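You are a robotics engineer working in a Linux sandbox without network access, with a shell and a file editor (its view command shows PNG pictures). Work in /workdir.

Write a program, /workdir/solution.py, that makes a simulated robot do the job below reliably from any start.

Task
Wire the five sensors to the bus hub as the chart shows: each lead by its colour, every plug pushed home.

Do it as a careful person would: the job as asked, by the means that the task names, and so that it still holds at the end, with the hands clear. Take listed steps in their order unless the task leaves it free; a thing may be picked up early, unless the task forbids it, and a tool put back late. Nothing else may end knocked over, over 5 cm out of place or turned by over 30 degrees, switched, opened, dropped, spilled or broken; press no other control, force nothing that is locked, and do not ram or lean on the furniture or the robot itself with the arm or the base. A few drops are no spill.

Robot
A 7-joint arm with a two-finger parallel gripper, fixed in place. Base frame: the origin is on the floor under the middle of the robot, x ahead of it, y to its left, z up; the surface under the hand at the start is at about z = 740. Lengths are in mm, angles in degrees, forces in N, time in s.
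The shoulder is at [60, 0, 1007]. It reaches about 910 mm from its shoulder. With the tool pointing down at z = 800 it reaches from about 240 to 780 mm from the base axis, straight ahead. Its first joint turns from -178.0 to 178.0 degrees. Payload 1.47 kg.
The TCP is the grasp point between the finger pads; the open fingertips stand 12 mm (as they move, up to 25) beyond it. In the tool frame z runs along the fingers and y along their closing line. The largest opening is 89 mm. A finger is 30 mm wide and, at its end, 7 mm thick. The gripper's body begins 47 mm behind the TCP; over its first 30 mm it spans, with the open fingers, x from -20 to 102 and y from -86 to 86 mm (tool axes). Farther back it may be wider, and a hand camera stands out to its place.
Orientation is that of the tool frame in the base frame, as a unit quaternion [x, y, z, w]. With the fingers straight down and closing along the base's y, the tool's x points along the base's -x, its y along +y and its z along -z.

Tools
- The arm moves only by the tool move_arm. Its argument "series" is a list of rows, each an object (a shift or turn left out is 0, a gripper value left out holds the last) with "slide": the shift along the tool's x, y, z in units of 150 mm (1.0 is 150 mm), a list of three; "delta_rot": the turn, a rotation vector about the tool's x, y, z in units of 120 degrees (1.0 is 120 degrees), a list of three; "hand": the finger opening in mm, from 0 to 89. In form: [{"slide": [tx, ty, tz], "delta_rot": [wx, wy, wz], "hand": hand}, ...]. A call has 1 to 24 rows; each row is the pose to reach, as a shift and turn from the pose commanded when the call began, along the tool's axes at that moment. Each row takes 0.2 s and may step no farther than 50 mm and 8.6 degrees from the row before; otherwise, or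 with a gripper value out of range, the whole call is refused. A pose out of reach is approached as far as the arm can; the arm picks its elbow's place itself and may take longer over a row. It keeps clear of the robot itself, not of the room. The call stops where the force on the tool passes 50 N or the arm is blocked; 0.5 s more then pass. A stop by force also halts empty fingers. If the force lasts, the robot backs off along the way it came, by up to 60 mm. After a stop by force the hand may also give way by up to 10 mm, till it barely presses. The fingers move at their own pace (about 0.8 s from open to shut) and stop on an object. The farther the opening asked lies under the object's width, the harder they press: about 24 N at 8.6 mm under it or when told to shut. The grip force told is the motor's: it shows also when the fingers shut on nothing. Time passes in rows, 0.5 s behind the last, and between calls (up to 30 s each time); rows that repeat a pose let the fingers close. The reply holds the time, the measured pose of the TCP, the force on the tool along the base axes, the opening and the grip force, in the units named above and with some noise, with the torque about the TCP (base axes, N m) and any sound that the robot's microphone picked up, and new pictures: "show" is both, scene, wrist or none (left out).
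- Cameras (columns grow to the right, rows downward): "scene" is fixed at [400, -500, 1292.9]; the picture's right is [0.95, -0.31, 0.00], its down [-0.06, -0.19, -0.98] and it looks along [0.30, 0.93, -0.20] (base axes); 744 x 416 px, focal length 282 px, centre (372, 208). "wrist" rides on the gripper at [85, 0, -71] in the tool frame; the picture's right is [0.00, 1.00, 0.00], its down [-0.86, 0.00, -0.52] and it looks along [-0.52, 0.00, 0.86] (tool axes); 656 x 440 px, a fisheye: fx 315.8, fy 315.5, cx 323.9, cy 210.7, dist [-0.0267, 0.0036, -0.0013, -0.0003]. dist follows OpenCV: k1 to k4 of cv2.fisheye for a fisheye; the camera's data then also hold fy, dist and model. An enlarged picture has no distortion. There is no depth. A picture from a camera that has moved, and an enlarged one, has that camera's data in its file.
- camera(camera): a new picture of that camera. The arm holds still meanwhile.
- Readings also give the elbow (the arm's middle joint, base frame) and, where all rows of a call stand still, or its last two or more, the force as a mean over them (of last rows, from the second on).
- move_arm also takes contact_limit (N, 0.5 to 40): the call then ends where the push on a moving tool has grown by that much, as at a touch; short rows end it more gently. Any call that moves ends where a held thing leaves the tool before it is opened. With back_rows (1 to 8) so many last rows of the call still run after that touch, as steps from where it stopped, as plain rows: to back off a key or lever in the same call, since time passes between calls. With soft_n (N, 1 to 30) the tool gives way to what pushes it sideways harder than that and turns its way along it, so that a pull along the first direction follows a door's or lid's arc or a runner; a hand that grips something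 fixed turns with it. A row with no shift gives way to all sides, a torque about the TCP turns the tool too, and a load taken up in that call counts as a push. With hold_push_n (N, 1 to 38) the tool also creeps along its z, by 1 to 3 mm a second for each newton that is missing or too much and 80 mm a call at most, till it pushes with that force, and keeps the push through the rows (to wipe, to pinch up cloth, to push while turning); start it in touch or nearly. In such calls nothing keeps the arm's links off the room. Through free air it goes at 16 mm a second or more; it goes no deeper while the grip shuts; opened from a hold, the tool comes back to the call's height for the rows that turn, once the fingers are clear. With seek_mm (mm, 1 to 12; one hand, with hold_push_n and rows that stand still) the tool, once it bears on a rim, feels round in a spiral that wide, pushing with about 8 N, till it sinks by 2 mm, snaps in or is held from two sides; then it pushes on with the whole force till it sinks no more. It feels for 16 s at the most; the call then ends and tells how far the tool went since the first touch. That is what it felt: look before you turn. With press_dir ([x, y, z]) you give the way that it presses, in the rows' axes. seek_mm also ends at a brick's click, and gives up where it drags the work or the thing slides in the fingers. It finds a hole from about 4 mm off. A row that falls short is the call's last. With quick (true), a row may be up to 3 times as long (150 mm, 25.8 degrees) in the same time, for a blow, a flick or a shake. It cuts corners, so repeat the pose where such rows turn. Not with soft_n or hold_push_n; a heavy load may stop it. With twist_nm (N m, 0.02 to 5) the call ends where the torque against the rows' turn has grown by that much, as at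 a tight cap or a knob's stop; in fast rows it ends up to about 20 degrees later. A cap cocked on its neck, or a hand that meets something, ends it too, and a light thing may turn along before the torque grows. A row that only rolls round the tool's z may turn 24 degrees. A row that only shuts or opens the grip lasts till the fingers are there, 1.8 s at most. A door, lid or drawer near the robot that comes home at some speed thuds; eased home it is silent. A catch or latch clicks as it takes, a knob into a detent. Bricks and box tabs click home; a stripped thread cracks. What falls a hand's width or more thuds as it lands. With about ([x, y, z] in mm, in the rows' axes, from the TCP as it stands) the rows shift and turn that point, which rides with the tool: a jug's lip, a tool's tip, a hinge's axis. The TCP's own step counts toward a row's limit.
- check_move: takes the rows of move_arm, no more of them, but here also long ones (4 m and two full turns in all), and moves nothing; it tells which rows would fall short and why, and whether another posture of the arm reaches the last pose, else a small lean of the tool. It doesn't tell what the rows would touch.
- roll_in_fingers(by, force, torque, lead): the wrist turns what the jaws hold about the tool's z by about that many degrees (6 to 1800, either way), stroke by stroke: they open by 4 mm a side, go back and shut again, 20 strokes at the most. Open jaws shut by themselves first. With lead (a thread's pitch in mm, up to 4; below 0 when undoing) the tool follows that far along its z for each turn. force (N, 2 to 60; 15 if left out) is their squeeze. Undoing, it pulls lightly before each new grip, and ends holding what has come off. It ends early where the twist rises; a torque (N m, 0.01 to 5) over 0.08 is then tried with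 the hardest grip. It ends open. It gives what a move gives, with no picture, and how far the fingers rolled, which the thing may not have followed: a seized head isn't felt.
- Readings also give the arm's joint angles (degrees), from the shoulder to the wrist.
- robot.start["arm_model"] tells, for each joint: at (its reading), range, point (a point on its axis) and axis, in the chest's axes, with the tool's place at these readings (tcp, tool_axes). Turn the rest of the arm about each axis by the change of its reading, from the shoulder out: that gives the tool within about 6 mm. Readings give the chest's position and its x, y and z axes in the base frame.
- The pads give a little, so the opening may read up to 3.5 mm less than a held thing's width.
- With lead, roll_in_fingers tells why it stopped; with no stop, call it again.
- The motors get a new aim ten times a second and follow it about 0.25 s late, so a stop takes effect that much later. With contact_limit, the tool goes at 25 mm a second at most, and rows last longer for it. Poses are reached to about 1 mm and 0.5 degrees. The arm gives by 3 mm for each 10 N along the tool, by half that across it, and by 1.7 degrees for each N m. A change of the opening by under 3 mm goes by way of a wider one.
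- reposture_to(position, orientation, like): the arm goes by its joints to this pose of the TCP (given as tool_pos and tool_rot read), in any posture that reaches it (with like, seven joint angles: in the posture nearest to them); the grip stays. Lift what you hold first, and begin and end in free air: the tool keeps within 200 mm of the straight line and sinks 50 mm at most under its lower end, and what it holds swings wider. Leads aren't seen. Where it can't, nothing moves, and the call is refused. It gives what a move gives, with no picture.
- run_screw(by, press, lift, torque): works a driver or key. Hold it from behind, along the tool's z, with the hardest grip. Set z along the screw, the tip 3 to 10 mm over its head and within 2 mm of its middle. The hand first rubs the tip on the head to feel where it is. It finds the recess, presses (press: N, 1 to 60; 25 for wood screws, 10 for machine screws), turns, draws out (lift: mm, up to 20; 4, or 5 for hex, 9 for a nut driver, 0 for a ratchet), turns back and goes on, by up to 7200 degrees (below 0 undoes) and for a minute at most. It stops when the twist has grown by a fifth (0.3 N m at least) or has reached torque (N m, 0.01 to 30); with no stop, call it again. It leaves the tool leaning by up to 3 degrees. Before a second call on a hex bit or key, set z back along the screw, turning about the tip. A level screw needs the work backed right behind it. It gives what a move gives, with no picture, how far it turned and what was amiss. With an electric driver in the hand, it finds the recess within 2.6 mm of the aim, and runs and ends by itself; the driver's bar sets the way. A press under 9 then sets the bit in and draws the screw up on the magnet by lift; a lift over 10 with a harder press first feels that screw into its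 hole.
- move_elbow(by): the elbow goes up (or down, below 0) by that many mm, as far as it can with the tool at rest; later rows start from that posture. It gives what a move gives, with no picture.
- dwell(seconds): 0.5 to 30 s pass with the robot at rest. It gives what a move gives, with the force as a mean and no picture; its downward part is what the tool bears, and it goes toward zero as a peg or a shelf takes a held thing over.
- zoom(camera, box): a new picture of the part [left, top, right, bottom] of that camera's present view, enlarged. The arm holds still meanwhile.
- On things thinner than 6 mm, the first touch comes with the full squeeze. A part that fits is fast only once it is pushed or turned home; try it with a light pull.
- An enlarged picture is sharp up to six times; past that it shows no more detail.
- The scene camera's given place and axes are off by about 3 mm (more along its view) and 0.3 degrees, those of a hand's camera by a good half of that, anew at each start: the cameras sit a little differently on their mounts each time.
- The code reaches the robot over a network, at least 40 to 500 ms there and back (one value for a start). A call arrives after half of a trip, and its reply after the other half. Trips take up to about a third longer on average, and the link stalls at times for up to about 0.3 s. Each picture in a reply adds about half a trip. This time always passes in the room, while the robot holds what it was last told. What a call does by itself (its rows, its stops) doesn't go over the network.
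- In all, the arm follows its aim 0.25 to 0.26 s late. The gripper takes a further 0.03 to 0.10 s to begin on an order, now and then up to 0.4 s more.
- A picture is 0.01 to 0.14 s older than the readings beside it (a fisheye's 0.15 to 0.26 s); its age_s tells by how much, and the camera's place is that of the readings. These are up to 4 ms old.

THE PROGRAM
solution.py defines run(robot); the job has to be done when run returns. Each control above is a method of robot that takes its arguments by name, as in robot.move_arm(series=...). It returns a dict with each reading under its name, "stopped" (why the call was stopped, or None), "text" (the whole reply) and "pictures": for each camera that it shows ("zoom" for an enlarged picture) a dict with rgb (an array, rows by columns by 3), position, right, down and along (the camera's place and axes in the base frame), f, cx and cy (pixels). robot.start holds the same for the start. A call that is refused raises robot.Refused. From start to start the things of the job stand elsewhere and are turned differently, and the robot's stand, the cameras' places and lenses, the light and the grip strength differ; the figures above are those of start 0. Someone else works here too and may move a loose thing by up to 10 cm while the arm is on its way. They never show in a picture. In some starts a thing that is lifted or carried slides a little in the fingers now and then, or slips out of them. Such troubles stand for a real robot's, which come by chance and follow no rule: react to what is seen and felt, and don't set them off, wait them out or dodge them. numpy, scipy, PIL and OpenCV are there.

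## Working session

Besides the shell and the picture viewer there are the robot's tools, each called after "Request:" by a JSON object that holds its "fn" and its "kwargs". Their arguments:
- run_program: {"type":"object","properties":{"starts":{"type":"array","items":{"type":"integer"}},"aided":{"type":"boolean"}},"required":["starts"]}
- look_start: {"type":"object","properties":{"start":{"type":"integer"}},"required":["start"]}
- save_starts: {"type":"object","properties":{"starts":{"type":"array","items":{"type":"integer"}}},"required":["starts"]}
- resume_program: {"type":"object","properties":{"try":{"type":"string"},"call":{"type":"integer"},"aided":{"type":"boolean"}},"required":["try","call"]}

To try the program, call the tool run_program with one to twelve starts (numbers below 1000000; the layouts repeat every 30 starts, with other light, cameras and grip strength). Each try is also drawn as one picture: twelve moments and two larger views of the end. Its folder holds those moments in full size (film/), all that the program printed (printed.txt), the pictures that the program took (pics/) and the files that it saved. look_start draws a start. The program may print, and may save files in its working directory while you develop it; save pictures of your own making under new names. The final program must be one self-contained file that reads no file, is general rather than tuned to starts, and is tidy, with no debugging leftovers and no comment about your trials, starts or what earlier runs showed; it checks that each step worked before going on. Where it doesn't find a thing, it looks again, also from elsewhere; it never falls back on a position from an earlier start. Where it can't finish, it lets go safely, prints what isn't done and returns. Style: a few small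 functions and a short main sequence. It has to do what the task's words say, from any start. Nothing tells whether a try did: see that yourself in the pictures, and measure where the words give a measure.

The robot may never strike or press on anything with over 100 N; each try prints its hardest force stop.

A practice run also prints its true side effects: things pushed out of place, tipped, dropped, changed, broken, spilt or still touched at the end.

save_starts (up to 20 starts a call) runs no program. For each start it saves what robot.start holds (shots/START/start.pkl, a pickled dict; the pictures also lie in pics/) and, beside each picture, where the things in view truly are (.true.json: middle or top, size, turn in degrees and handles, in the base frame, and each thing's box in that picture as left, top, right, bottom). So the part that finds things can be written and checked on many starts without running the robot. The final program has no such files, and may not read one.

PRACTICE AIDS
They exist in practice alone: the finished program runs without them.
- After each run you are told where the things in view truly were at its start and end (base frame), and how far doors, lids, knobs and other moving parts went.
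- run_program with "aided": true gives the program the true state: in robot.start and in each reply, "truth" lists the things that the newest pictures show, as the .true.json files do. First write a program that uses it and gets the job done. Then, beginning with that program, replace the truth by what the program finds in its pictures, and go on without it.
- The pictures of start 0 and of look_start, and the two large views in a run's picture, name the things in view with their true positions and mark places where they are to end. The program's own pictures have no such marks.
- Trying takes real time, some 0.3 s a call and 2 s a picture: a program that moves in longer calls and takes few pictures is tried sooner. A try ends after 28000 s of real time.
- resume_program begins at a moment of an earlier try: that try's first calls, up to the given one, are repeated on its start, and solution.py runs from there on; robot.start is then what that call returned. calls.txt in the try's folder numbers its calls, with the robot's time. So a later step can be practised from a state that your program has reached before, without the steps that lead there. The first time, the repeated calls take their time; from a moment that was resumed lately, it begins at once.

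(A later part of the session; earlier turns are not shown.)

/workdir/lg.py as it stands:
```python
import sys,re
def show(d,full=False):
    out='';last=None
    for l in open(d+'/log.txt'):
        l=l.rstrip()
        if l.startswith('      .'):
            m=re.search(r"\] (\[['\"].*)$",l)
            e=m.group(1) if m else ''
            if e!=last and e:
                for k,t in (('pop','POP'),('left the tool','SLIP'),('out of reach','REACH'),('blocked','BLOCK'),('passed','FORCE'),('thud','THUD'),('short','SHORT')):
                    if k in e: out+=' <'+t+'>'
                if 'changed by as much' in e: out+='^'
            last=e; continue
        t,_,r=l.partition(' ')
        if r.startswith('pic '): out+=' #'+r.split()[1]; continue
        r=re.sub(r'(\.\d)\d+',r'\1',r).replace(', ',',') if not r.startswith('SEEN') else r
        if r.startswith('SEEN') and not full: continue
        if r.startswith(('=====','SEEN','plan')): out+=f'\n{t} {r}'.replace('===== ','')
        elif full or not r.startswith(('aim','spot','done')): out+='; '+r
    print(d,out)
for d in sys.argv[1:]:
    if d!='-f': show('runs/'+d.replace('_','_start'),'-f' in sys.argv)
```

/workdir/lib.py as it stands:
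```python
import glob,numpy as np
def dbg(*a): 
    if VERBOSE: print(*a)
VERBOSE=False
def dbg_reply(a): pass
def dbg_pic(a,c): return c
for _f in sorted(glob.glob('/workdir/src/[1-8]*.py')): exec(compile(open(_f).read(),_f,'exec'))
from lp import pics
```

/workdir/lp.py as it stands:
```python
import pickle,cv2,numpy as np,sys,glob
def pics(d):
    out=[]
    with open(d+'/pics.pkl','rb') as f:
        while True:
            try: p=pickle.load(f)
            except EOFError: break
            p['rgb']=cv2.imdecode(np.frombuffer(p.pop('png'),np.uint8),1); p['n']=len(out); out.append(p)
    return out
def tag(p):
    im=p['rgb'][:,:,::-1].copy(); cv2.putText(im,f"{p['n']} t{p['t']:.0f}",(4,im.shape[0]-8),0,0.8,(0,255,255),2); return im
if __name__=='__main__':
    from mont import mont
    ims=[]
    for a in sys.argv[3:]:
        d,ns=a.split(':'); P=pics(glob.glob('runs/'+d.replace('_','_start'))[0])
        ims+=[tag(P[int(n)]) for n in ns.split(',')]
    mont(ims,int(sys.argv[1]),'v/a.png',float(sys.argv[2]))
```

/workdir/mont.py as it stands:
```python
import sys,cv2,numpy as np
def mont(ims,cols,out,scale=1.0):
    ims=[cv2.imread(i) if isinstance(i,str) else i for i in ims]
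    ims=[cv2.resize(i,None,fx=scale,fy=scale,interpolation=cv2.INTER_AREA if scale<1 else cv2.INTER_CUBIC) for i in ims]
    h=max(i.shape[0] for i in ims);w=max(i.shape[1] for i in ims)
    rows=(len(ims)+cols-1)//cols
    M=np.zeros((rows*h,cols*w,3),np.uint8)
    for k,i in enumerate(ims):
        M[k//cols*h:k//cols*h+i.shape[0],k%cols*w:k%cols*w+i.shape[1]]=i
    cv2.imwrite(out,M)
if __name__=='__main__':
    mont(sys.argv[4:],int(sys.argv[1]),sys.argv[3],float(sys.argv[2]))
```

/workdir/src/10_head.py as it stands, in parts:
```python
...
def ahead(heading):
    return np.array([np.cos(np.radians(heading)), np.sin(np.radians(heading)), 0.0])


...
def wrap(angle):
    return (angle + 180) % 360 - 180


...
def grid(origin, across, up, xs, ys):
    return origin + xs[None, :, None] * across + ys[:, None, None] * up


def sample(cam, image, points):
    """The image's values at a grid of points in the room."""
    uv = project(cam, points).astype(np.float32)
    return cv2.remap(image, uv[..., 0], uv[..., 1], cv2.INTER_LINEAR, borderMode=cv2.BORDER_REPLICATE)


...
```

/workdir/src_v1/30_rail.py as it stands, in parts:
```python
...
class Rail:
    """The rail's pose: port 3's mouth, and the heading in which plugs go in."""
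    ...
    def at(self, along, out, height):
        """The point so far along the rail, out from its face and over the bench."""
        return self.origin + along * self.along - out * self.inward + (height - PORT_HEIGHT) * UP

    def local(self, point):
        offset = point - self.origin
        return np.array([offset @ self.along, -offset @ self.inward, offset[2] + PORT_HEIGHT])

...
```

Request:
{"fn": "run_program", "kwargs": {"starts": [60,61,63,73,66,72,84,86], "aided": true}}

```text
start 60: the program ran to its end; ended at 641 s after 406 calls; force stops 0; side effects: none; picture: runs/012_start60/film.png
truly, at the start (base frame, mm): red lead middle [203.0, 510.0, 742.0]; red plug middle [234.0, 636.0, 746.0], turned -24.0 degrees; red plug middle [278.0, 617.0, 746.0], turned -24.0 degrees; yellow lead middle [436.0, 204.0, 742.0]; yellow plug middle [453.0, 333.0, 746.0], turned -18.0 degrees; yellow plug middle [499.0, 318.0, 746.0], turned -18.0 degrees; green lead middle [411.0, 351.0, 742.0]; green plug middle [494.0, 450.0, 746.0], turned -51.0 degrees; green plug middle [525.0, 413.0, 746.0], turned -51.0 degrees; blue lead middle [161.0, 605.0, 742.0]; blue plug middle [183.0, 733.0, 746.0], turned -20.0 degrees; blue plug middle [228.0, 716.0, 746.0], turned -20.0 degrees; black lead middle [344.0, 405.0, 742.0]; black plug middle [397.0, 524.0, 746.0], turned -35.0 degrees; black plug middle [437.0, 497.0, 746.0], turned -35.0 degrees
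truly, at the end (base frame, mm): red lead middle [192.0, 590.0, 754.0]; red plug middle [260.0, 699.0, 772.0], turned -45.0 degrees; red plug middle [317.0, 642.0, 772.0], turned -45.0 degrees; yellow lead middle [364.0, 446.0, 759.0]; yellow plug middle [341.0, 617.0, 772.0], turned -45.0 degrees; yellow plug middle [522.0, 437.0, 772.0], turned -45.0 degrees; green lead middle [208.0, 589.0, 756.0]; green plug middle [211.0, 748.0, 772.0], turned -45.0 degrees; green plug middle [366.0, 593.0, 772.0], turned -45.0 degrees; blue lead middle [397.0, 412.0, 757.0]; blue plug middle [391.0, 568.0, 772.0], turned -45.0 degrees; blue plug middle [571.0, 388.0, 772.0], turned -45.0 degrees; black lead middle [354.0, 428.0, 752.0]; black plug middle [416.0, 543.0, 772.0], turned -45.0 degrees; black plug middle [472.0, 486.0, 772.0], turned -45.0 degrees
All ten plugs are home.

start 61: the program ran to its end; ended at 733 s after 426 calls; force stops 0; side effects: none; picture: runs/012_start61/film.png
truly, at the start (base frame, mm): red lead middle [197.0, 545.0, 742.0]; red plug middle [296.0, 629.0, 746.0], turned -61.0 degrees; red plug middle [320.0, 587.0, 746.0], turned -61.0 degrees; yellow lead middle [432.0, 321.0, 742.0]; yellow plug middle [548.0, 380.0, 746.0], turned -74.0 degrees; yellow plug middle [561.0, 334.0, 746.0], turned -74.0 degrees; green lead middle [338.0, 356.0, 742.0]; green plug middle [431.0, 446.0, 746.0], turned -56.0 degrees; green plug middle [457.0, 406.0, 746.0], turned -56.0 degrees; blue lead middle [98.0, 613.0, 742.0]; blue plug middle [147.0, 734.0, 746.0], turned -33.0 degrees; blue plug middle [187.0, 708.0, 746.0], turned -33.0 degrees; black lead middle [249.0, 427.0, 742.0]; black plug middle [333.0, 526.0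, 746.0], turned -51.0 degrees; black plug middle [363.0, 488.0, 746.0], turned -51.0 degrees; yellow sensor frame middle [684.0, -69.0, 786.0], turned 45.0 degrees
truly, at the end (base frame, mm): red lead middle [201.0, 581.0, 753.0]; red plug middle [260.0, 699.0, 772.0], turned -45.0 degrees; red plug middle [317.0, 642.0, 772.0], turned -45.0 degrees; yellow lead middle [355.0, 450.0, 758.0]; yellow plug middle [342.0, 617.0, 772.0], turned -45.0 degrees; yellow plug middle [522.0, 437.0, 772.0], turned -45.0 degrees; green lead middle [209.0, 588.0, 757.0]; green plug middle [210.0, 748.0, 772.0], turned -45.0 degrees; green plug middle [366.0, 593.0, 772.0], turned -45.0 degrees; blue lead middle [404.0, 402.0, 757.0]; blue plug middle [391.0, 568.0, 772.0], turned -45.0 degrees; blue plug middle [571.0, 387.0, 772.0], turned -45.0 degrees; black lead middle [348.0, 435.0, 753.0]; black plug middle [416.0, 543.0, 772.0], turned -45.0 degrees; black plug middle [472.0, 486.0, 772.0], turned -45.0 degrees
All ten plugs are home.

start 63: the program ran to its end; ended at 80 s after 33 calls; force stops 0; side effects: none; picture: runs/012_start63/film.png
truly, at the start (base frame, mm): red lead middle [405.0, 246.0, 742.0]; red plug middle [532.0, 274.0, 746.0], turned -88.0 degrees; red plug middle [533.0, 226.0, 746.0], turned -88.0 degrees; yellow lead middle [309.0, -38.0, 742.0]; yellow plug middle [439.0, -48.0, 746.0], turned -105.0 degrees; yellow plug middle [427.0, -94.0, 746.0], turned -105.0 degrees; green lead middle [348.0, 40.0, 742.0]; green plug middle [475.0, 69.0, 746.0], turned -88.0 degrees; green plug middle [477.0, 21.0, 746.0], turned -88.0 degrees; blue lead middle [378.0, 380.0, 742.0]; blue plug middle [507.0, 395.0, 746.0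], turned -94.0 degrees; blue plug middle [504.0, 347.0, 746.0], turned -94.0 degrees; black lead middle [424.0, 172.0, 742.0]; black plug middle [554.0, 178.0, 746.0], turned -98.0 degrees; black plug middle [547.0, 131.0, 746.0], turned -98.0 degrees
truly, at the end (base frame, mm): red lead middle [405.0, 246.0, 742.0]; red plug middle [532.0, 274.0, 746.0], turned -88.0 degrees; red plug middle [533.0, 226.0, 746.0], turned -88.0 degrees; yellow lead middle [309.0, -38.0, 742.0]; yellow plug middle [439.0, -48.0, 746.0], turned -105.0 degrees; yellow plug middle [427.0, -94.0, 746.0], turned -105.0 degrees; green lead middle [348.0, 40.0, 742.0]; green plug middle [475.0, 69.0, 746.0], turned -88.0 degrees; green plug middle [477.0, 21.0, 746.0], turned -88.0 degrees; blue lead middle [378.0, 380.0, 742.0]; blue plug middle [507.0, 395.0, 746.0], turned -94.0 degrees; blue plug middle [504.0, 347.0, 746.0], turned -94.0 degrees; black lead middle [424.0, 172.0, 742.0]; black plug middle [554.0, 178.0, 746.0], turned -98.0 degrees; black plug middle [547.0, 131.0, 746.0], turned -98.0 degrees; knurled ring nut middle [345.0, 540.0, 746.0], turned -90.0 degrees
Not done: no lead is plugged in, as the rail isn't found.

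start 73: the program ran to its end; ended at 1319 s after 726 calls; force stops 0; side effects: none; picture: runs/012_start73/film.png
truly, at the start (base frame, mm): red lead middle [284.0, 327.0, 742.0]; red plug middle [317.0, 452.0, 746.0], turned -25.0 degrees; red plug middle [360.0, 432.0, 746.0], turned -25.0 degrees; yellow lead middle [399.0, 189.0, 742.0]; yellow plug middle [476.0, 293.0, 746.0], turned -47.0 degrees; yellow plug middle [509.0, 258.0, 746.0], turned -47.0 degrees; green lead middle [448.0, 234.0, 747.0]; green plug middle [529.0, 331.0, 746.0], turned -50.0 degrees; green plug middle [560.0, 295.0, 746.0], turned -50.0 degrees; blue lead middle [202.0, 454.0, 742.0]; blue plug middle [243.0, 577.0, 746.0], turned -29.0 degrees; blue plug middle [285.0, 554.0, 746.0], turned -29.0 degrees; black lead middle [382.0, 371.0, 742.0]; black plug middle [439.0, 488.0, 746.0], turned -37.0 degrees; black plug middle [478.0, 459.0, 746.0], turned -37.0 degrees; orange brush block middle [117.0, 647.0, 777.0], turned -45.0 degrees
truly, at the end (base frame, mm): red lead middle [313.0, 470.0, 753.0]; red plug middle [366.0, 592.0, 772.0], turned -45.0 degrees; red plug middle [423.0, 536.0, 772.0], turned -45.0 degrees; yellow lead middle [460.0, 347.0, 754.0]; yellow plug middle [448.0, 511.0, 772.0], turned -45.0 degrees; yellow plug middle [628.0, 331.0, 772.0], turned -45.0 degrees; green lead middle [352.0, 458.0, 756.0]; green plug middle [317.0, 642.0, 772.0], turned -44.0 degrees; green plug middle [507.0, 422.0, 748.0], turned -62.0 degrees; blue lead middle [253.0, 445.0, 743.0]; blue plug middle [243.0, 579.0, 746.0], turned -18.0 degrees; blue plug middle [367.0, 538.0, 746.0], turned -42.0 degrees; black lead middle [441.0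, 374.0, 755.0]; black plug middle [521.0, 436.0, 772.0], turned -45.0 degrees; black plug middle [578.0, 380.0, 772.0], turned -46.0 degrees
Not done: green to 3, blue to 4, blue to E

start 66: the program ran to its end; ended at 2908 s after 1528 calls; force stops 0; side effects: none; picture: runs/012_start66/film.png
truly, at the start (base frame, mm): red lead middle [226.0, 464.0, 742.0]; red plug middle [336.0, 533.0, 746.0], turned -69.0 degrees; red plug middle [354.0, 488.0, 746.0], turned -69.0 degrees; yellow lead middle [510.0, 241.0, 743.0]; yellow plug middle [589.0, 343.0, 746.0], turned -48.0 degrees; yellow plug middle [621.0, 307.0, 746.0], turned -48.0 degrees; green lead middle [447.0, 278.0, 743.0]; green plug middle [466.0, 406.0, 746.0], turned -17.0 degrees; green plug middle [512.0, 391.0, 746.0], turned -25.0 degrees; blue lead middle [174.0, 532.0, 742.0]; blue plug middle [243.0, 642.0, 746.0], turned -43.0 degrees; blue plug middle [278.0, 610.0, 746.0], turned -43.0 degrees; black lead middle [335.0, 377.0, 742.0]; black plug middle [413.0, 481.0, 746.0], turned -47.0 degrees; black plug middle [446.0, 446.0, 746.0], turned -47.0 degrees
truly, at the end (base frame, mm): red lead middle [277.0, 510.0, 750.0]; red plug middle [331.0, 628.0, 772.0], turned -45.0 degrees; red plug middle [387.0, 571.0, 772.0], turned -45.0 degrees; yellow lead middle [429.0, 380.0, 757.0]; yellow plug middle [412.0, 546.0, 772.0], turned -45.0 degrees; yellow plug middle [592.0, 366.0, 772.0], turned -45.0 degrees; green lead middle [350.0, 410.0, 749.0]; green plug middle [285.0, 527.0, 746.0], turned 11.0 degrees; green plug middle [437.0, 522.0, 772.0], turned -45.0 degrees; blue lead middle [382.0, 383.0, 753.0]; blue plug middle [461.0, 497.0, 772.0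], turned -45.0 degrees; blue plug middle [488.0, 439.0, 747.0], turned -39.0 degrees; black lead middle [430.0, 390.0, 751.0]; black plug middle [504.0, 405.0, 748.0], turned -106.0 degrees; black plug middle [543.0, 416.0, 772.0], turned -45.0 degrees
Not done: green to A, blue to E, black to 5

start 72: the program ran to its end; ended at 2234 s after 1217 calls; force stops 0; side effects: none; picture: runs/012_start72/film.png
truly, at the start (base frame, mm): red lead middle [240.0, 492.0, 742.0]; red plug middle [319.0, 595.0, 746.0], turned -48.0 degrees; red plug middle [351.0, 559.0, 746.0], turned -48.0 degrees; yellow lead middle [309.0, 221.0, 741.0]; yellow plug middle [420.0, 271.0, 746.0], turned -74.0 degrees; yellow plug middle [437.0, 256.0, 746.0], turned -71.0 degrees; green lead middle [333.0, 318.0, 742.0]; green plug middle [400.0, 425.0, 746.0], turned -52.0 degrees; green plug middle [440.0, 396.0, 746.0], turned -41.0 degrees; blue lead middle [115.0, 566.0, 742.0]; blue plug middle [229.0, 628.0, 746.0], turned -72.0 degrees; blue plug middle [244.0, 583.0, 746.0], turned -72.0 degrees; black lead middle [354.0, 396.0, 743.0]; black plug middle [441.0, 498.0, 746.0], turned -48.0 degrees; black plug middle [465.0, 455.0, 746.0], turned -46.0 degrees
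truly, at the end (base frame, mm): red lead middle [236.0, 546.0, 753.0]; red plug middle [295.0, 663.0, 772.0], turned -45.0 degrees; red plug middle [352.0, 607.0, 772.0], turned -45.0 degrees; yellow lead middle [399.0, 411.0, 758.0]; yellow plug middle [377.0, 582.0, 772.0], turned -45.0 degrees; green lead middle [278.0, 539.0, 759.0]; green plug middle [246.0, 712.0, 772.0], turned -44.0 degrees; green plug middle [402.0, 557.0, 772.0], turned -45.0 degrees; blue lead middle [432.0, 377.0, 756.0]; blue plug middle [426.0, 532.0, 772.0], turned -45.0 degrees; black lead middle [369.0, 459.0, 756.0]; black plug middle [451.0, 508.0, 772.0], turned -45.0 degrees; black plug middle [507.0, 451.0, 772.0], turned -47.0 degrees; yellow sensor frame middle [719.0, -104.0, 786.0], turned 45.0 degrees; frame holder middle [764.0, -149.0, 751.0], turned -45.0 degrees
Not done: black to C

start 84: the program ran to its end; ended at 43 s after 30 calls; force stops 0; side effects: none; picture: runs/012_start84/film.png
truly, at the start (base frame, mm): red lead middle [209.0, 392.0, 742.0]; red plug middle [260.0, 511.0, 746.0], turned -34.0 degrees; red plug middle [299.0, 484.0, 746.0], turned -34.0 degrees; yellow lead middle [326.0, 226.0, 742.0]; yellow plug middle [383.0, 343.0, 746.0], turned -37.0 degrees; yellow plug middle [422.0, 314.0, 746.0], turned -37.0 degrees; green lead middle [427.0, 280.0, 743.0]; green plug middle [484.0, 396.0, 746.0], turned -37.0 degrees; green plug middle [522.0, 367.0, 746.0], turned -37.0 degrees; blue lead middle [61.0, 602.0, 742.0]; blue plug middle [170.0, 672.0, 746.0], turned -68.0 degrees; blue plug middle [188.0, 628.0, 746.0], turned -68.0 degrees; black lead middle [342.0, 427.0, 742.0]; black plug middle [345.0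, 557.0, 746.0], turned -12.0 degrees; black plug middle [392.0, 547.0, 746.0], turned -12.0 degrees; knurled ring nut middle [-32.0, 661.0, 746.0], turned -45.0 degrees
truly, at the end (base frame, mm): red lead middle [209.0, 392.0, 742.0]; red plug middle [260.0, 511.0, 746.0], turned -34.0 degrees; red plug middle [299.0, 484.0, 746.0], turned -34.0 degrees; yellow lead middle [326.0, 226.0, 742.0]; yellow plug middle [383.0, 343.0, 746.0], turned -37.0 degrees; yellow plug middle [422.0, 314.0, 746.0], turned -37.0 degrees; green lead middle [427.0, 280.0, 743.0]; green plug middle [484.0, 396.0, 746.0], turned -37.0 degrees; green plug middle [522.0, 367.0, 746.0], turned -37.0 degrees; blue lead middle [61.0, 602.0, 742.0]; blue plug middle [170.0, 672.0, 746.0], turned -68.0 degrees; blue plug middle [188.0, 628.0, 746.0], turned -68.0 degrees; black lead middle [342.0, 427.0, 742.0]
Not done: no lead is plugged in, as the rail isn't found.

start 86: the program ran to its end; ended at 59 s after 30 calls; force stops 0; side effects: none; picture: runs/012_start86/film.png
truly, at the start (base frame, mm): red lead middle [173.0, 433.0, 742.0]; red plug middle [215.0, 555.0, 746.0], turned -30.0 degrees; red plug middle [257.0, 532.0, 746.0], turned -30.0 degrees; yellow lead middle [343.0, 189.0, 743.0]; yellow plug middle [407.0, 301.0, 746.0], turned -38.0 degrees; yellow plug middle [444.0, 271.0, 746.0], turned -39.0 degrees; green lead middle [385.0, 279.0, 742.0]; green plug middle [421.0, 390.0, 746.0], turned -40.0 degrees; green plug middle [473.0, 388.0, 746.0], turned -28.0 degrees; blue lead middle [59.0, 627.0, 742.0]; black lead middle [272.0, 360.0, 742.0]; black plug middle [291.0, 488.0, 746.0], turned -19.0 degrees; black plug middle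 [337.0, 472.0, 746.0], turned -19.0 degrees; yellow sensor frame middle [684.0, -140.0, 786.0], turned 45.0 degrees
truly, at the end (base frame, mm): red lead middle [173.0, 433.0, 742.0]; yellow lead middle [343.0, 189.0, 743.0]; yellow plug middle [407.0, 301.0, 746.0], turned -38.0 degrees; yellow plug middle [444.0, 271.0, 746.0], turned -39.0 degrees; green lead middle [385.0, 279.0, 742.0]; green plug middle [421.0, 390.0, 746.0], turned -40.0 degrees; green plug middle [473.0, 388.0, 746.0], turned -28.0 degrees; blue lead middle [59.0, 627.0, 742.0]; black lead middle [272.0, 360.0, 742.0]
Not done: no lead is plugged in, as the rail isn't found.
```

```bash
cd /workdir; for s in 63 84 86; do grep -v '^      \.' runs/012_start$s/log.txt | grep -v pic | cut -c1-120 | head -8; done; python lg.py 012_60 012_61 | cut -c1-230
```

```text
3 spot None 0.54 [582.1, 159.94, 772.0] 2.2
14 spot again 0.43 [581.6, 163.99, 772.0] -2.83
20 spot 0 0.56 [582.19, 160.8, 772.0] -0.66
26 spot again 0.41 [620.27, -6.13, 772.0] -0.57
33 spot -35 0.38 [362.48, -475.92, 772.0] -89.7
39 spot 35 0.48 [580.69, 161.78, 772.0] -1.81
47 spot -70 0.35 [269.7, -485.03, 772.0] -88.86
54 spot 70 0.54 [582.03, 164.54, 772.0] 1.18
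3 spot None 0.34 [359.97, 538.92, 772.0] 46.04
8 spot 0 0.56 [407.25, 558.46, 772.0] 46.42
13 spot again 0.46 [403.07, 560.22, 772.0] 43.41
17 spot -35 0.38 [-14.94, 803.54, 772.0] 115.31
17 refused it found no way there; nothing moved
19 spot 35 0.38 [-14.97, 803.54, 772.0] 115.31
24 spot -70 0.6 [404.16, 561.84, 772.0] 42.6
29 spot again 0.44 [405.73, 560.82, 772.0] 46.02
3 spot None 0.49 [367.49, 524.27, 772.0] 42.57
9 spot again 0.4 [370.08, 524.79, 772.0] 42.67
14 spot 0 0.47 [366.97, 526.33, 772.0] 43.2
19 spot -35 0.31 [129.16, -448.15, 772.0] -41.87
26 spot 35 0.43 [370.02, 523.82, 772.0] 41.93
33 spot -70 0.35 [370.79, -762.26, 772.0] -84.79
40 spot 70 0.54 [370.78, 526.64, 772.0] 42.98
46 spot again 0.42 [369.2, 522.42, 772.0] 42.57
runs/012_start60  #0 #1 #2 #3 #4 #5 #6 #7; rail [370.2,597.2,772.5,44.9,-0.0,-0.6,3.0,0.0,-0.0,0.0] 49 49 rms 0.2 #8 #9; wires 0.5 0.0 #10 #11
46 plan 14.6 13 blaR blaL bluR(110,52) bluL redL greL(-50,105) greR greL yelL(185,52) bluR yelR yelL redR
46 black 1 (150+14j) #12; trouble 6.0 22.0 3 score 0.7 at [119.9,37.8] 10.5; down [0.2,-0.5,-0.4]; shut 12.2^; stage1 [0.4,10.4,-0.1]; seek; pushed [150.3,4.4,32.3] heard: snap #13 #14
98 black 0 (70+14j) #15; trouble 6.0 22.0 3 score 0.8 at [71.9,40.0] 10.5; down [-0.0,0.7,0.2]; shut 11.7; stage1 [0.5,5.8,-0.1]^; pushed [70.5,-1.0,31.9] heard: snap #16 #17
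134 blue 1 (110+52j) #18; trouble 6.0 22.0 3 score 0.9 at [-181.8,23.5] 24.0; down [0.5,0.1,-0.4]; shut 12.0 #19 #20
181 blue 0 (35+14j) #21; trouble 6.0 22.0 3 score 0.9 at [-220.4,41.4] 54.0; down [-0.8,0.5,-0.2]; shut 11.9; stage1 [0.4,6.5,-0.5]^; pushed [35.3,-1.0,31.7] heard: snap #22 #23
231 red 0 (-150+14j) #24; trouble 6.0 22.0 3 score 0.9 at [-122.3,75.6] 21.0; down [1.2,1.1,0.5]; shut 12.1; stage1 [0.5,6.2,-0.3]^; pushed [-149.3,-0.6,31.8] heard: snap #25 #26
272 green 0 (-50+105j) #27; trouble 6.0 22.0 3 score 0.9 at [190.8,24.0] -5.9; down [-0.8,0.5,0.1]; shut 12.0 #28 #29
312 green 1 14j #30; trouble 6.0 22.0 3 score 0.9 at [229.0,31.2] -37.4; down [0.4,0.0,0.1]; shut 12.2^; stage1 [0.5,5.6,-0.2]^; pushed [0.4,-0.3,31.2] heard: snap #31 #32
360 green 0 (-220+14j) #33; trouble 62.4 17.0 11 score 0.9 at [-60.0,93.5] 36.0; down [-0.7,0.3,-0.4]; shut 12.1; stage1 [0.2,6.3,-1.0]^; pushed [-220.1,-2.4,30.8] heard: snap #34 #35
408 yellow 0 (185+52j) #36; trouble 6.0 22.0 3 score 0.9 at [248.7,134.5] 27.0; down [0.5,-1.6,-0.0]; shut 12.1 #37 #38
445 blue 1 (290+14j) #39; trouble 6.0 22.0 3 score 0.9 at [113.7,59.3] -19.4; down [-0.1,-0.4,0.4]; shut 12.2; stage1 [0.5,6.3,-0.2]^; pushed [290.4,-0.2,31.4] heard: snap #40 #41
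488 yellow 1 (220+14j) #42; trouble 12.2 17.0 3 score 0.8 at [292.0,98.7] -23.9; down [0.2,-0.2,0.7]; shut 12.0^; stage1 [0.6,8.8,0.2]^; pushed [220.6,3.4,31.9] heard: snap #43 #44
535 yellow 0 (-35+14j) #45; trouble 6.5 22.0 3 score 0.9 at [182.5,49.2] -7.4; down [0.4,-0.3,-0.5]; shut 11.7; stage1 [0.4,6.1,0.0]^; pushed [-34.6,-0.1,31.7] heard: snap #46 #47
583 red 1 (-70+14j) #48; trouble 6.0 22.0 3 score 0.9 at [-79.4,56.9] 1.5; down [-0.4,-0.5,0.8]; shut 11.8; stage1 [0.2,6.2,-0.2]^; pushed [-69.7,-0.5,31.9] heard: snap #49; port B 0.9 0.0 -0.5 #50; port 1 0.9 0.0 -0.5 #51; port 2
runs/012_start61  #0 #1 #2 #3 #4 #5 #6; rail [371.6,596.9,771.6,44.9,-0.8,-2.0,-0.7,0.1,0.0,0.1] 49 49 rms 0.1 #7 #8; wires 0.5 0.0 #9 #10
42 plan 17.3 14 blaR(110,52) blaL redL redR greL(-110,105) greR yelL(185,52) yelR blaR yelL bluR(110,52) bluL bluR greL
42 black 1 (110+52j) #11; trouble 6.1 22.0 3 score 0.9 at [71.2,89.1] -5.9; down [-0.3,-0.0,-0.5]; shut 12.0 #12 #13
92 black 0 (70+14j) #14; trouble 6.0 22.0 3 score 0.9 at [23.9,83.0] 1.5; down [-0.2,-0.7,-0.7]; shut 12.2; stage1 [-0.4,6.3,-0.3]^; pushed [69.1,-1.6,31.3] heard: snap #15 #16
139 red 0 (-150+14j) #17; trouble 6.0 22.0 3 score 0.9 at [-77.1,37.9] -14.9; down [-0.0,-0.6,0.0]; shut 12.0; stage1 [-0.4,6.6,0.0]^; pushed [-150.8,-0.0,31.5] heard: snap #18 #19
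185 red 1 (-70+14j) #20; trouble 6.0 22.0 3 score 0.9 at [-30.6,50.3] -16.4; down [-0.1,-0.3,-1.0]; shut 11.9; stage1 [-0.3,7.1,-0.4]^; pushed [-70.7,-1.4,32.4] heard: snap #21 #22
227 green 0 (-110+105j) #23; trouble 7.6 22.0 3 score 0.9 at [147.2,71.7] -10.4; down [-0.3,0.5,-0.4]; shut 12.0^ #24 #25
274 green 1 14j #26; trouble 11.7 22.0 3 score 0.9 at [189.4,79.6] -40.4; down [-0.0,-0.1,-0.6]; shut 12.2; stage1 [-0.8,5.4,0.1]^; pushed [-0.9,-2.4,31.2] heard: snap #27 #28
328 yellow 0 (185+52j) #29; trouble 6.0 22.0 3 score 0.9 at [275.6,34.6] -28.4; down [0.0,-0.4,-0.9]; shut 12.0 #30 #31
366 yellow 1 (220+14j) #32; trouble 6.0 22.0 3 score 0.9 at [317.5,57.6] -28.4; down [-0.5,-0.9,1.1]; shut 12.2; stage1 [-0.7,6.9,0.0]^; pushed [219.3,-1.0,31.1] heard: snap #33 #34
411 black 1 (150+14j) #35; trouble 6.0 22.0 3 score 0.9 at [112.4,42.5] 3.0; down [0.2,0.0,-0.5]; shut 12.1; stage1 [-0.8,6.0,-0.6]^; pushed [149.1,-1.1,31.9] heard: snap #36 #37
453 yellow 0 (-35+14j) #38; trouble 6.0 22.0 3 score 0.9 at [182.1,44.7] -2.9; down [-0.3,-0.6,0.4]; shut 12.1; stage1 [-0.5,6.3,0.0]^; pushed [-35.7,-0.7,32.0] heard: snap #39 #40
500 blue 1 (110+52j) #41; trouble 6.0 22.0 3 score 0.9 at [-206.2,59.0] 12.0; down [0.9,0.8,-0.0]; shut 12.1^ #42 #43
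550 plan 3.0 3 bluL bluR greL
550 blue 0 (35+14j) #44; trouble 6.0 22.0 3 score 0.9 at [-230.6,78.1] 60.0; down [-0.6,-0.9,-0.4]; shut 11.9; stage1 [-0.7,6.9,0.0]^; pushed [34.3,-0.9,32.0] heard: snap #45 #46
603 blue 1 (290+14j) #47; trouble 6.0 22.0 3 score 0.9 at [110.7,52.1] -22.4; down [-0.3,-0.7,-0.7]; shut 12.1; stage1 [-0.8,6.0,0.3]^; pushed [289.3,-0.7,31.6] heard: snap #48 #49
649 green 0 (-220+14j) #50; trouble 6.2 22.0 3 score 0.9 at [-110.7,102.1] 45.0; down [0.6,-0.1,-0.9]; shut 12.2^; stage1 [-0.4,6.7,0.8]^; seek; pushed [-221.1,-0.7,33.5] heard: snap #51; port B 0.9 0.5 -0.0 #52; port 1 0.9 -0.0 -
```

```bash
cd /workdir && cat > lg.py <<'E'
import sys,re
def show(d,lo=0,hi=1e9,full=False):
    out='';last=None;t=0
    for l in open(d+'/log.txt'):
        l=l.rstrip()
        if l.startswith('      .'):
            m=re.search(r"\] (\[['\"].*)$",l)
            e=m.group(1) if m else ''
            if e!=last and e and lo<=t<=hi:
                for k,w in (('pop','POP'),('left the tool','SLIP'),('out of reach','REACH'),('blocked','BLOCK'),('passed','FORCE'),('thud','THUD'),('short','SHORT')):
                    if k in e: out+=' <'+w+'>'
                if 'changed by as much' in e: out+='^'
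            last=e; continue
        t,_,r=l.partition(' '); t=float(t)
        if not lo<=t<=hi: continue
        if r.startswith('pic '):
            out=re.sub(r' #\d+$','',out)+' #'+r.split()[1]; continue
        if r.startswith('SEEN'):
            if full: out+='\n   '+r
            continue
        r=r.replace(', ',',')
        if r.startswith('trouble'):
            w=r.split(); r=f'@{re.sub(r"[.]\d+","",w[7])}{float(w[8]):.0f}'+(f' T{float(w[1]):.0f}/{w[2][:2]}/{w[3]}' if float(w[1])>15 else '')+(f' sc{float(w[5]):.2f}' if float(w[5])<0.85 else '')
        elif r.startswith('down'):
            v=eval(r[5:]); r=f'dn{v[2]:.1f}' if abs(v[2])>1.2 else ''
        elif r.startswith('shut'): r='' if abs(float(r[5:])-12)<0.6 else r
        elif r.startswith('stage1'):
            v=eval(r[7:]); r=f's1 {v[1]:.0f}' if v[1]>8 else ''
        elif r.startswith('pushed'):
            v=eval(r.split()[1]); r=('snap' if 'snap' in r else 'NOSNAP')+(f'{v[1]:.0f}' if abs(v[1]+1)>2 else '')
        elif r.startswith('port '):
            w=r.split(); r=f'{w[1]}:{float(w[4]):.1f}'+(f'(sc{float(w[2]):.2f},{float(w[3]):.1f})' if float(w[2])<0.85 or abs(float(w[3]))>1.5 else '')
        elif r.startswith('tug'): r='TUG'+re.sub(r'[.]\d+','',r[3:])
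        elif r.startswith(('done','spot','wires')): r=''
        r=re.sub(r'(\.\d\d)\d+',r'\1',r)
        if r.startswith('plan'): out+=f'\n{t:.0f} '+(r if full else ' '.join(r.split()[:3]))
        elif r.startswith('====='):
            w=r.split(); g=complex(w[3]); out+=f"\n{t:.0f} {w[1][:3]}{'LR'[int(w[2])]}"+(f'>{g.real:.0f},{g.imag:.0f}' if g.imag!=14 else '')
        elif r: out+=' '+r
    print(d[5:],out if full else out.replace('\n',' | '))
for d in sys.argv[1:]:
    if d!='-f':
        d,*r=d.split(':'); show('runs/'+d.replace('_','_start'),*map(float,r),full='-f' in sys.argv)
E
python lg.py 012_73:0:900 012_66:0:1100 012_72:0:1300; python lp.py 3 0.8 012_63:0,1,2 012_84:1,2 012_86:1
```

```text
012_start73  #9 rail [475.84,491.12,772.31,45.07,0.22,-1.85,1.78,0.17,-0.09,-0.02] 47 47 rms 0.13 #13 | 85 plan 18.0 14 | 85 bluR>-185,105 #14 @[-178,98]16 #16 | 128 redL #17 @[-83,147]19^ s1 10 seek snap #19 | 179 redR #20 @[-30,111]-29 T49/17/11^ snap #22 | 225 yelR #23 @[187,150]-3 T130/17/3^ snap #25 | 274 greL>-110,105 #26 @[149,83]12 #28 | 324 plan 18.0 11 | 324 yelL>110,105 #29 @[72,92]42 #31 | 365 blaR>110,52 #32 @[25,35]7 sc0.75^ #34 | 406 blaL #35 @[-23,35]9^ snap #37 | 452 greR>0,105 #38 @[194,69]-38 #40 | 498 greR #41 @[-10,92]36^ s1 11 seek NOSNAP4 #43 | 557 plan 17.1 9 | 557 blaR>255,52 #44 @[113,26]-15^ #46 | 604 plan 19.8 7 | 604 greR #47 @[50,79]48 T77/17/3 TUG [282,253,211,117,145,176,187,198,218,235,288,386] [33,97,6]^ dn12.1 #49 | 635 plan 21.5 9 | 635 greR #50 @[49,78]46 T81/17/3^ s1 12 seek NOSNAP5^ #52 | 701 plan 21.9 8 | 701 bluR>-110,52 #53 @[-185,103]13 #55 | 748 greL #56 @[-75,134]70 T109/17/3^ snap #58 | 799 plan 12.3 6 | 799 blaR #59 @[159,138]-89 T89/17/3^ snap #61 | 847 yelL #62 @[-12,50]24 sc0.81^ s1 11 seek snap5 #64 | 892 greR #65 @[59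,23]6 T126/17/3 TUG [110,133,137,111,160,157,126,130,131,142,258,354] [37,51,6]^
012_start66  #8 rail [443.41,526.22,772.35,44.99,-0.54,-1.02,4.44,0.18,-0.04,-0.07] 48 48 rms 0.19 #12 | 52 plan 16.0 14 | 52 bluR>-185,105 #13 @[-174,64]3 #15 | 98 redL #16 @[-81,76]-24^ snap #18 | 141 redR #19 @[-38,95]-24^ snap #21 | 186 greL>-110,105 #22 @[108,78]27 sc0.84 #24 | 234 plan 12.4 11 | 234 yelL>185,52 #25 @[227,32]-37 #27 | 275 plan 12.2 10 | 275 yelL #28 @[191,40]-22^ snap #30 | 329 plan 13.5 9 | 329 blaR #31 @[57,64]-6 T92/17/3 sc0.83^ s1 17 seek snap #33 | 386 plan 12.6 9 | 386 yelR>255,105 #34 @[253,69]-54^ #36 | 429 blaL>-185,52 #37 @[11,57]0 #39 | 472 plan 13.7 7 | 472 yelR #40 @[237,105]-66^ snap #42 | 521 greR #43 @[135,103]-105 T148/17/7^ snap #45 | 571 blaL #46 @[-177,62]68 T36/17/3^ s1 13 seek NOSNAP4 #48 | 645 plan 17.5 6 | 645 bluR>50,105 #49 @[-183,103]5 #51 | 690 blaL #52 @[-172,63]72 T22/17/3 sc0.84 dn3.4 shut 16.0 #54 | 719 plan 16.1 6 | 719 blaL>110,105 #55 @[-170,61]75 T35/17/3 sc0.83 dn1.9 #60 | 780 plan 7.0 5 | 780 bluR>110,105 #61 @[64,114]-46 T168/17/7^ #66 | 831 plan 11.2 4 | 831 bluL #67 @[109,104]-33 T201/17/11^ s1 12 seek NOSNAP12 #72 | 917 plan 5.8 4 | 917 bluL #73 @[-204,87]51^^ snap #78 | 985 bluR #79 @[105,102]-34 T262/17/11^ s1 15 seek NOSNAP14 #84 | 1081 plan 4.8 3 | 1081 bluR #85 @[107,99]-33 T283/17/3 TUG [168,138,138,251,322,345,392,317,242,345,368,378] [70,74,6]^ dn2.0
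012_start72  #6 rail [405.34,562.34,772.47,44.99,-1.0,-1.67,0.58,0.14,-0.05,-0.14] 50 50 rms 0.21 #10 | 50 plan 23.1 14 | 50 greR>185,105 #11 @[141,101]3 T18/17/3 #13 | 102 yelR>255,105 #14 @[234,200]-25 T132/17/3^ dn7.5 #16 | 132 plan 21.7 13 | 132 yelR>255,105 #17 @[230,208]-25 T115/17/11 sc0.69 TUG [26,24,24,25,27,30,37,61,97,141,203,398] [253,219,6]^ dn1.6 #19 | 171 plan 16.6 14 | 171 blaR #20 @[117,41]-1 dn-1.3 s1 8^ snap #22 | 227 greL>110,105 #23 @[91,107]-6 T55/17/3 #25 | 265 blaL #26 @[69,30]-1^ snap2 #28 | 312 bluR>110,52 #29 @[-132,106]-27 #31 | 361 bluL #32 @[-153,96]44^ snap #34 | 413 redL #35 @[-83,49]11 sc0.81^ s1 10 seek snap5 #37 | 458 redR #38 @[-44,34]-4 sc0.82^ s1 11 seek snap6 #40 | 504 greL>-110,105 #41 @[108,105]-1 T157/17/3^ #43 | 554 plan 8.9 6 | 554 greR #44 @[209,47]-55^ snap #46 | 610 yelL>185,52 #47 @[210,201]-30 #49 | 654 plan 7.1 4 | 654 bluR #50 @[107,50]-31^ snap #52 | 708 yelR #53 @[288,195]-66^ s1 15 seek snap #55 | 760 greL #56 @[-95,104]51 T53/17/3 dn-1.3^ s1 13 seek NOSNAP3 #58 | 834 plan 7.9 2 | 834 greL #59 @[-97,95]-3 T17/17/3^ s1 12 seek NOSNAP4 #61 | 902 plan 5.5 2 | 902 greL #62 @[-102,90]-16^ s1 13 seek snap #64 | 954 yelL #65 @[178,47]-33^ snap #66 B:-0.0 #67 1:-0.0 #68 2:-2.0 #69 D:-0.5 #70 A:-3.5 #71 3:-2.0 #72 4:-0.5 #73 E:-2.5 #74 5:-1.0(sc0.83,-0.0) #75 C:-1.0(sc0.65,-1.5) #80 | 1057 plan 1.0 1 | 1057 blaR #81 @[393,343]177 T61/17/3 sc0.67 shut 0.1 #86 | 1110 plan 1.0 1 | 1110 blaR #87 @[393,342]177 T62/17/3 sc0.67 TUG [0,6,14,22,30,39,45,51,58,63,68,73] [418,343,6]^ dn1.6 #92 | 1164 plan 1.0 1 | 1164 blaR #93 @[393,344]177 T66/17/3 sc0.69 shut 0.0 #98 | 1212 plan 1.3 1 | 1212 blaR #99 not there #104 | 1239 plan 1.0 1 | 1239 blaR #105 @[393,341]177 T61/17/3 sc0.65 TUG [0,6,15,23,32,40,47,50,57,65,73,81] [418,343,6]^ dn1.9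 #110 | 1298 plan 1.0 1 | 1298 blaR
```

View /workdir/v/a.png

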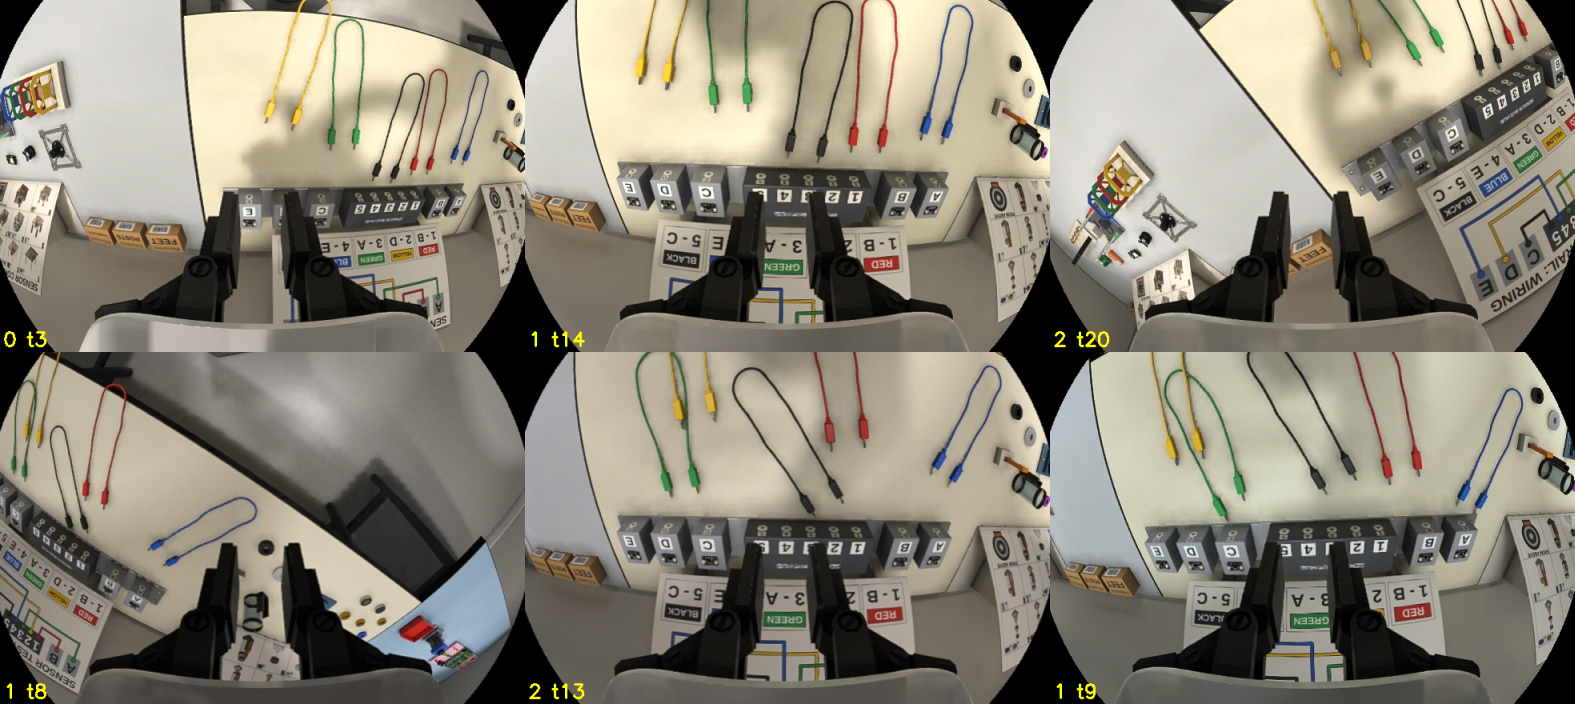

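```bash
cd /workdir && awk '/^498 =====/,/^557 plan/' runs/012_start73/log.txt | sed 's/ q \[[^]]*\]//' | cut -c1-230 | grep -v '^      \. [0-9.]* \[[^]]*\] F \[-\?0\.[0-9], -\?0\.[0-9], -\?0\.[0-9]\] o 2' | head -40; cat > tr.py <<'E'
import sys
from lib import *
d,ns=sys.argv[1].split(':'); P=pics('runs/'+d.replace('_','_start')); rail=Rail(*P[-1]['rail'])
for n in ns.split(','):
    p=P[int(n)]
    print(n,' '.join(f"{t['name'][:3]}({rail.local(np.array(t['centre'])-7*ahead(t['yaw']+90)).round(1).tolist()},{wrap(t['yaw']+90-rail.heading):.0f},tilt{t['tilt']})" for t in p['truth'] if 'plug' in t['name'] and t['name'].startswith(sys.argv[2])))
E
python tr.py 012_73:41,42,50,51 gre;  python tr.py 012_66:46,47,67,79 bl; python tr.py 012_72:56,59,62 gre
```

```text
498 ===== green 1 14j
      . 501.3 [393.2, 362.3, 861.8] F [0.3, 1.0, -0.3] o 21.9 
503 pic 41 fisheye
503 trouble 6.0 22.0 3 score 0.9700000286102295 at [-10.54, 92.54] 35.93
513 down [-0.57, 1.05, -0.02]
      . 515.0 [401.6, 428.0, 768.1] F [0.3, 0.1, -0.2] o 12.0 
515 shut 12.0
      . 518.5 [402.7, 427.4, 830.7] F [0.0, 0.5, -0.1] o 12.0 
      . 521.4 [439.6, 455.1, 830.1] F [-0.6, 0.1, -0.7] o 12.0 
      . 524.0 [439.5, 455.1, 792.9] F [-0.8, -0.2, -0.9] o 12.0 
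      . 525.4 [444.4, 459.9, 794.7] F [0.5, 0.0, 0.0] o 12.0 
      . 526.8 [448.4, 464.1, 793.4] F [-0.8, -0.8, -0.6] o 12.0 
      . 528.6 [455.0, 469.4, 795.4] F [-0.4, -0.3, 1.1] o 12.0 ['stopped in row 5: the force on the tool changed by as much as was asked; the commanded pose now lies on the ro']
529 stage1 [0.63, 10.88, 1.3]
      . 532.0 [460.0, 474.4, 797.4] F [-5.0, -6.2, 3.1] o 12.0 ['the tool went since the first touch: [4.9, 4.5, 2.0]', 'stopped in row 3: it sank and bears again, or is held from two sides; the commanded pose is now the measured 
532 seek
      . 533.2 [460.0, 474.3, 797.4] F [1.2, 2.1, -1.0] o 12.0 
533 pushed [0.72, 3.88, 35.3] 
      . 535.6 [436.9, 450.6, 797.5] F [0.2, 0.4, 0.1] o 12.0 
      . 537.9 [436.7, 451.7, 829.9] F [0.4, -0.5, -0.4] o 12.0 
      . 540.5 [402.4, 427.3, 830.4] F [0.1, 1.1, 0.3] o 12.0 
      . 543.7 [402.3, 428.9, 780.3] F [0.1, -0.2, 0.0] o 12.0 
      . 545.7 [402.5, 427.3, 767.8] F [0.1, 0.0, 1.2] o 12.0 
549 done False
552 pic 42 fisheye
557 pic 43 fisheye
557 SEEN 2 yel(53,89,27|0.93) gre(-103,115,55|0.90) gre(-12,90,48|0.87) blu(-226,112,18|0.92) blu(-186,104,13|0.93) bla(113,26,-15|0.97)
557 plan 17.1 9 blaR(255,52) greL(-110,52) greR yelL blaR bluR(110,105) bluL bluR greL
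41 gre([-102.4, 113.5, 5.7],55,tilt90) gre([-8.7, 92.0, 6.7],34,tilt78)
42 gre([-102.2, 114.6, 5.7],58,tilt90) gre([-12.5, 89.0, 6.7],46,tilt78)
50 gre([-79.4, 131.7, 5.7],76,tilt90) gre([51.1, 79.1, 7.7],46,tilt72)
51 gre([-74.6, 132.9, 5.7],72,tilt90) gre([44.4, 68.9, 6.7],42,tilt76)
46 blu([-222.3, 81.0, 5.7],-1,tilt90) blu([-185.7, 104.3, 5.7],3,tilt90) bla([-177.3, 63.4, 9.7],72,tilt66) bla([148.4, 14.5, 31.7],0,tilt90)
47 blu([-222.3, 81.0, 5.7],-1,tilt90) blu([-185.5, 104.3, 5.7],5,tilt90) bla([-172.0, 62.5, 10.7],86,tilt63) bla([148.4, 14.5, 31.7],0,tilt90)
67 blu([-206.8, 88.3, 5.7],51,tilt90) blu([107.2, 106.1, 17.7],-32,tilt92) bla([116.6, 85.4, 8.7],-23,tilt71) bla([148.4, 14.5, 31.7],0,tilt91)
79 blu([33.8, 14.5, 31.7],0,tilt91) blu([104.8, 103.8, 17.7],-35,tilt91) bla([111.9, 85.4, 7.7],-34,tilt73) bla([148.4, 14.5, 31.7],0,tilt91)
56 gre([-95.0, 104.0, 6.5],50,tilt84) gre([1.4, 13.1, 31.5],0,tilt90)
59 gre([-96.6, 95.2, 6.5],-4,tilt85) gre([1.4, 13.1, 31.5],0,tilt90)
62 gre([-101.7, 89.9, 5.5],-17,tilt89) gre([1.4, 13.1, 31.5],0,tilt90)
```

```bash
cd /workdir && cat > ortho.py <<'E'
# ortho.py cols scale run:lo:hi  -> fused top views of survey pairs
import sys
from lib import *
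from mont import mont
def fuse(P,n,h=6):
    rail=Rail(*P[n]['rail']); pts=grid(rail.at(0,0,h),rail.along,-rail.inward,np.arange(-330,390.),np.arange(-10,300.))
    a,b=[sample(p,p['rgb'],pts) for p in P[n:n+2]]
    a[:,365:]=b[:,365:]
    a=np.ascontiguousarray(a[:,:,::-1]); cv2.putText(a,f"{n} t{P[n+1]['t']:.0f}",(4,300),0,1.1,(0,0,255),2); return a
if __name__=='__main__':
    ims=[]
    for a in sys.argv[3:]:
        d,lo,hi=a.split(':'); P=pics('runs/'+d.replace('_','_start'))
        loc=lambda p:Rail(*p['rail']).local(p['pos'])
        ims+=[fuse(P,i) for i in range(len(P)-1) if P[i]['rail'] and abs(loc(P[i])-[-110,150,260]).max()<8 and abs(loc(P[i+1])-[180,150,260]).max()<8 and float(lo)<=P[i+1]['t']<=float(hi)]
    mont(ims,int(sys.argv[1]),'v/a.png',float(sys.argv[2]))
E
python ortho.py 4 0.56 012_73:80:750 012_66:50:840
```

```text
(no output)
```

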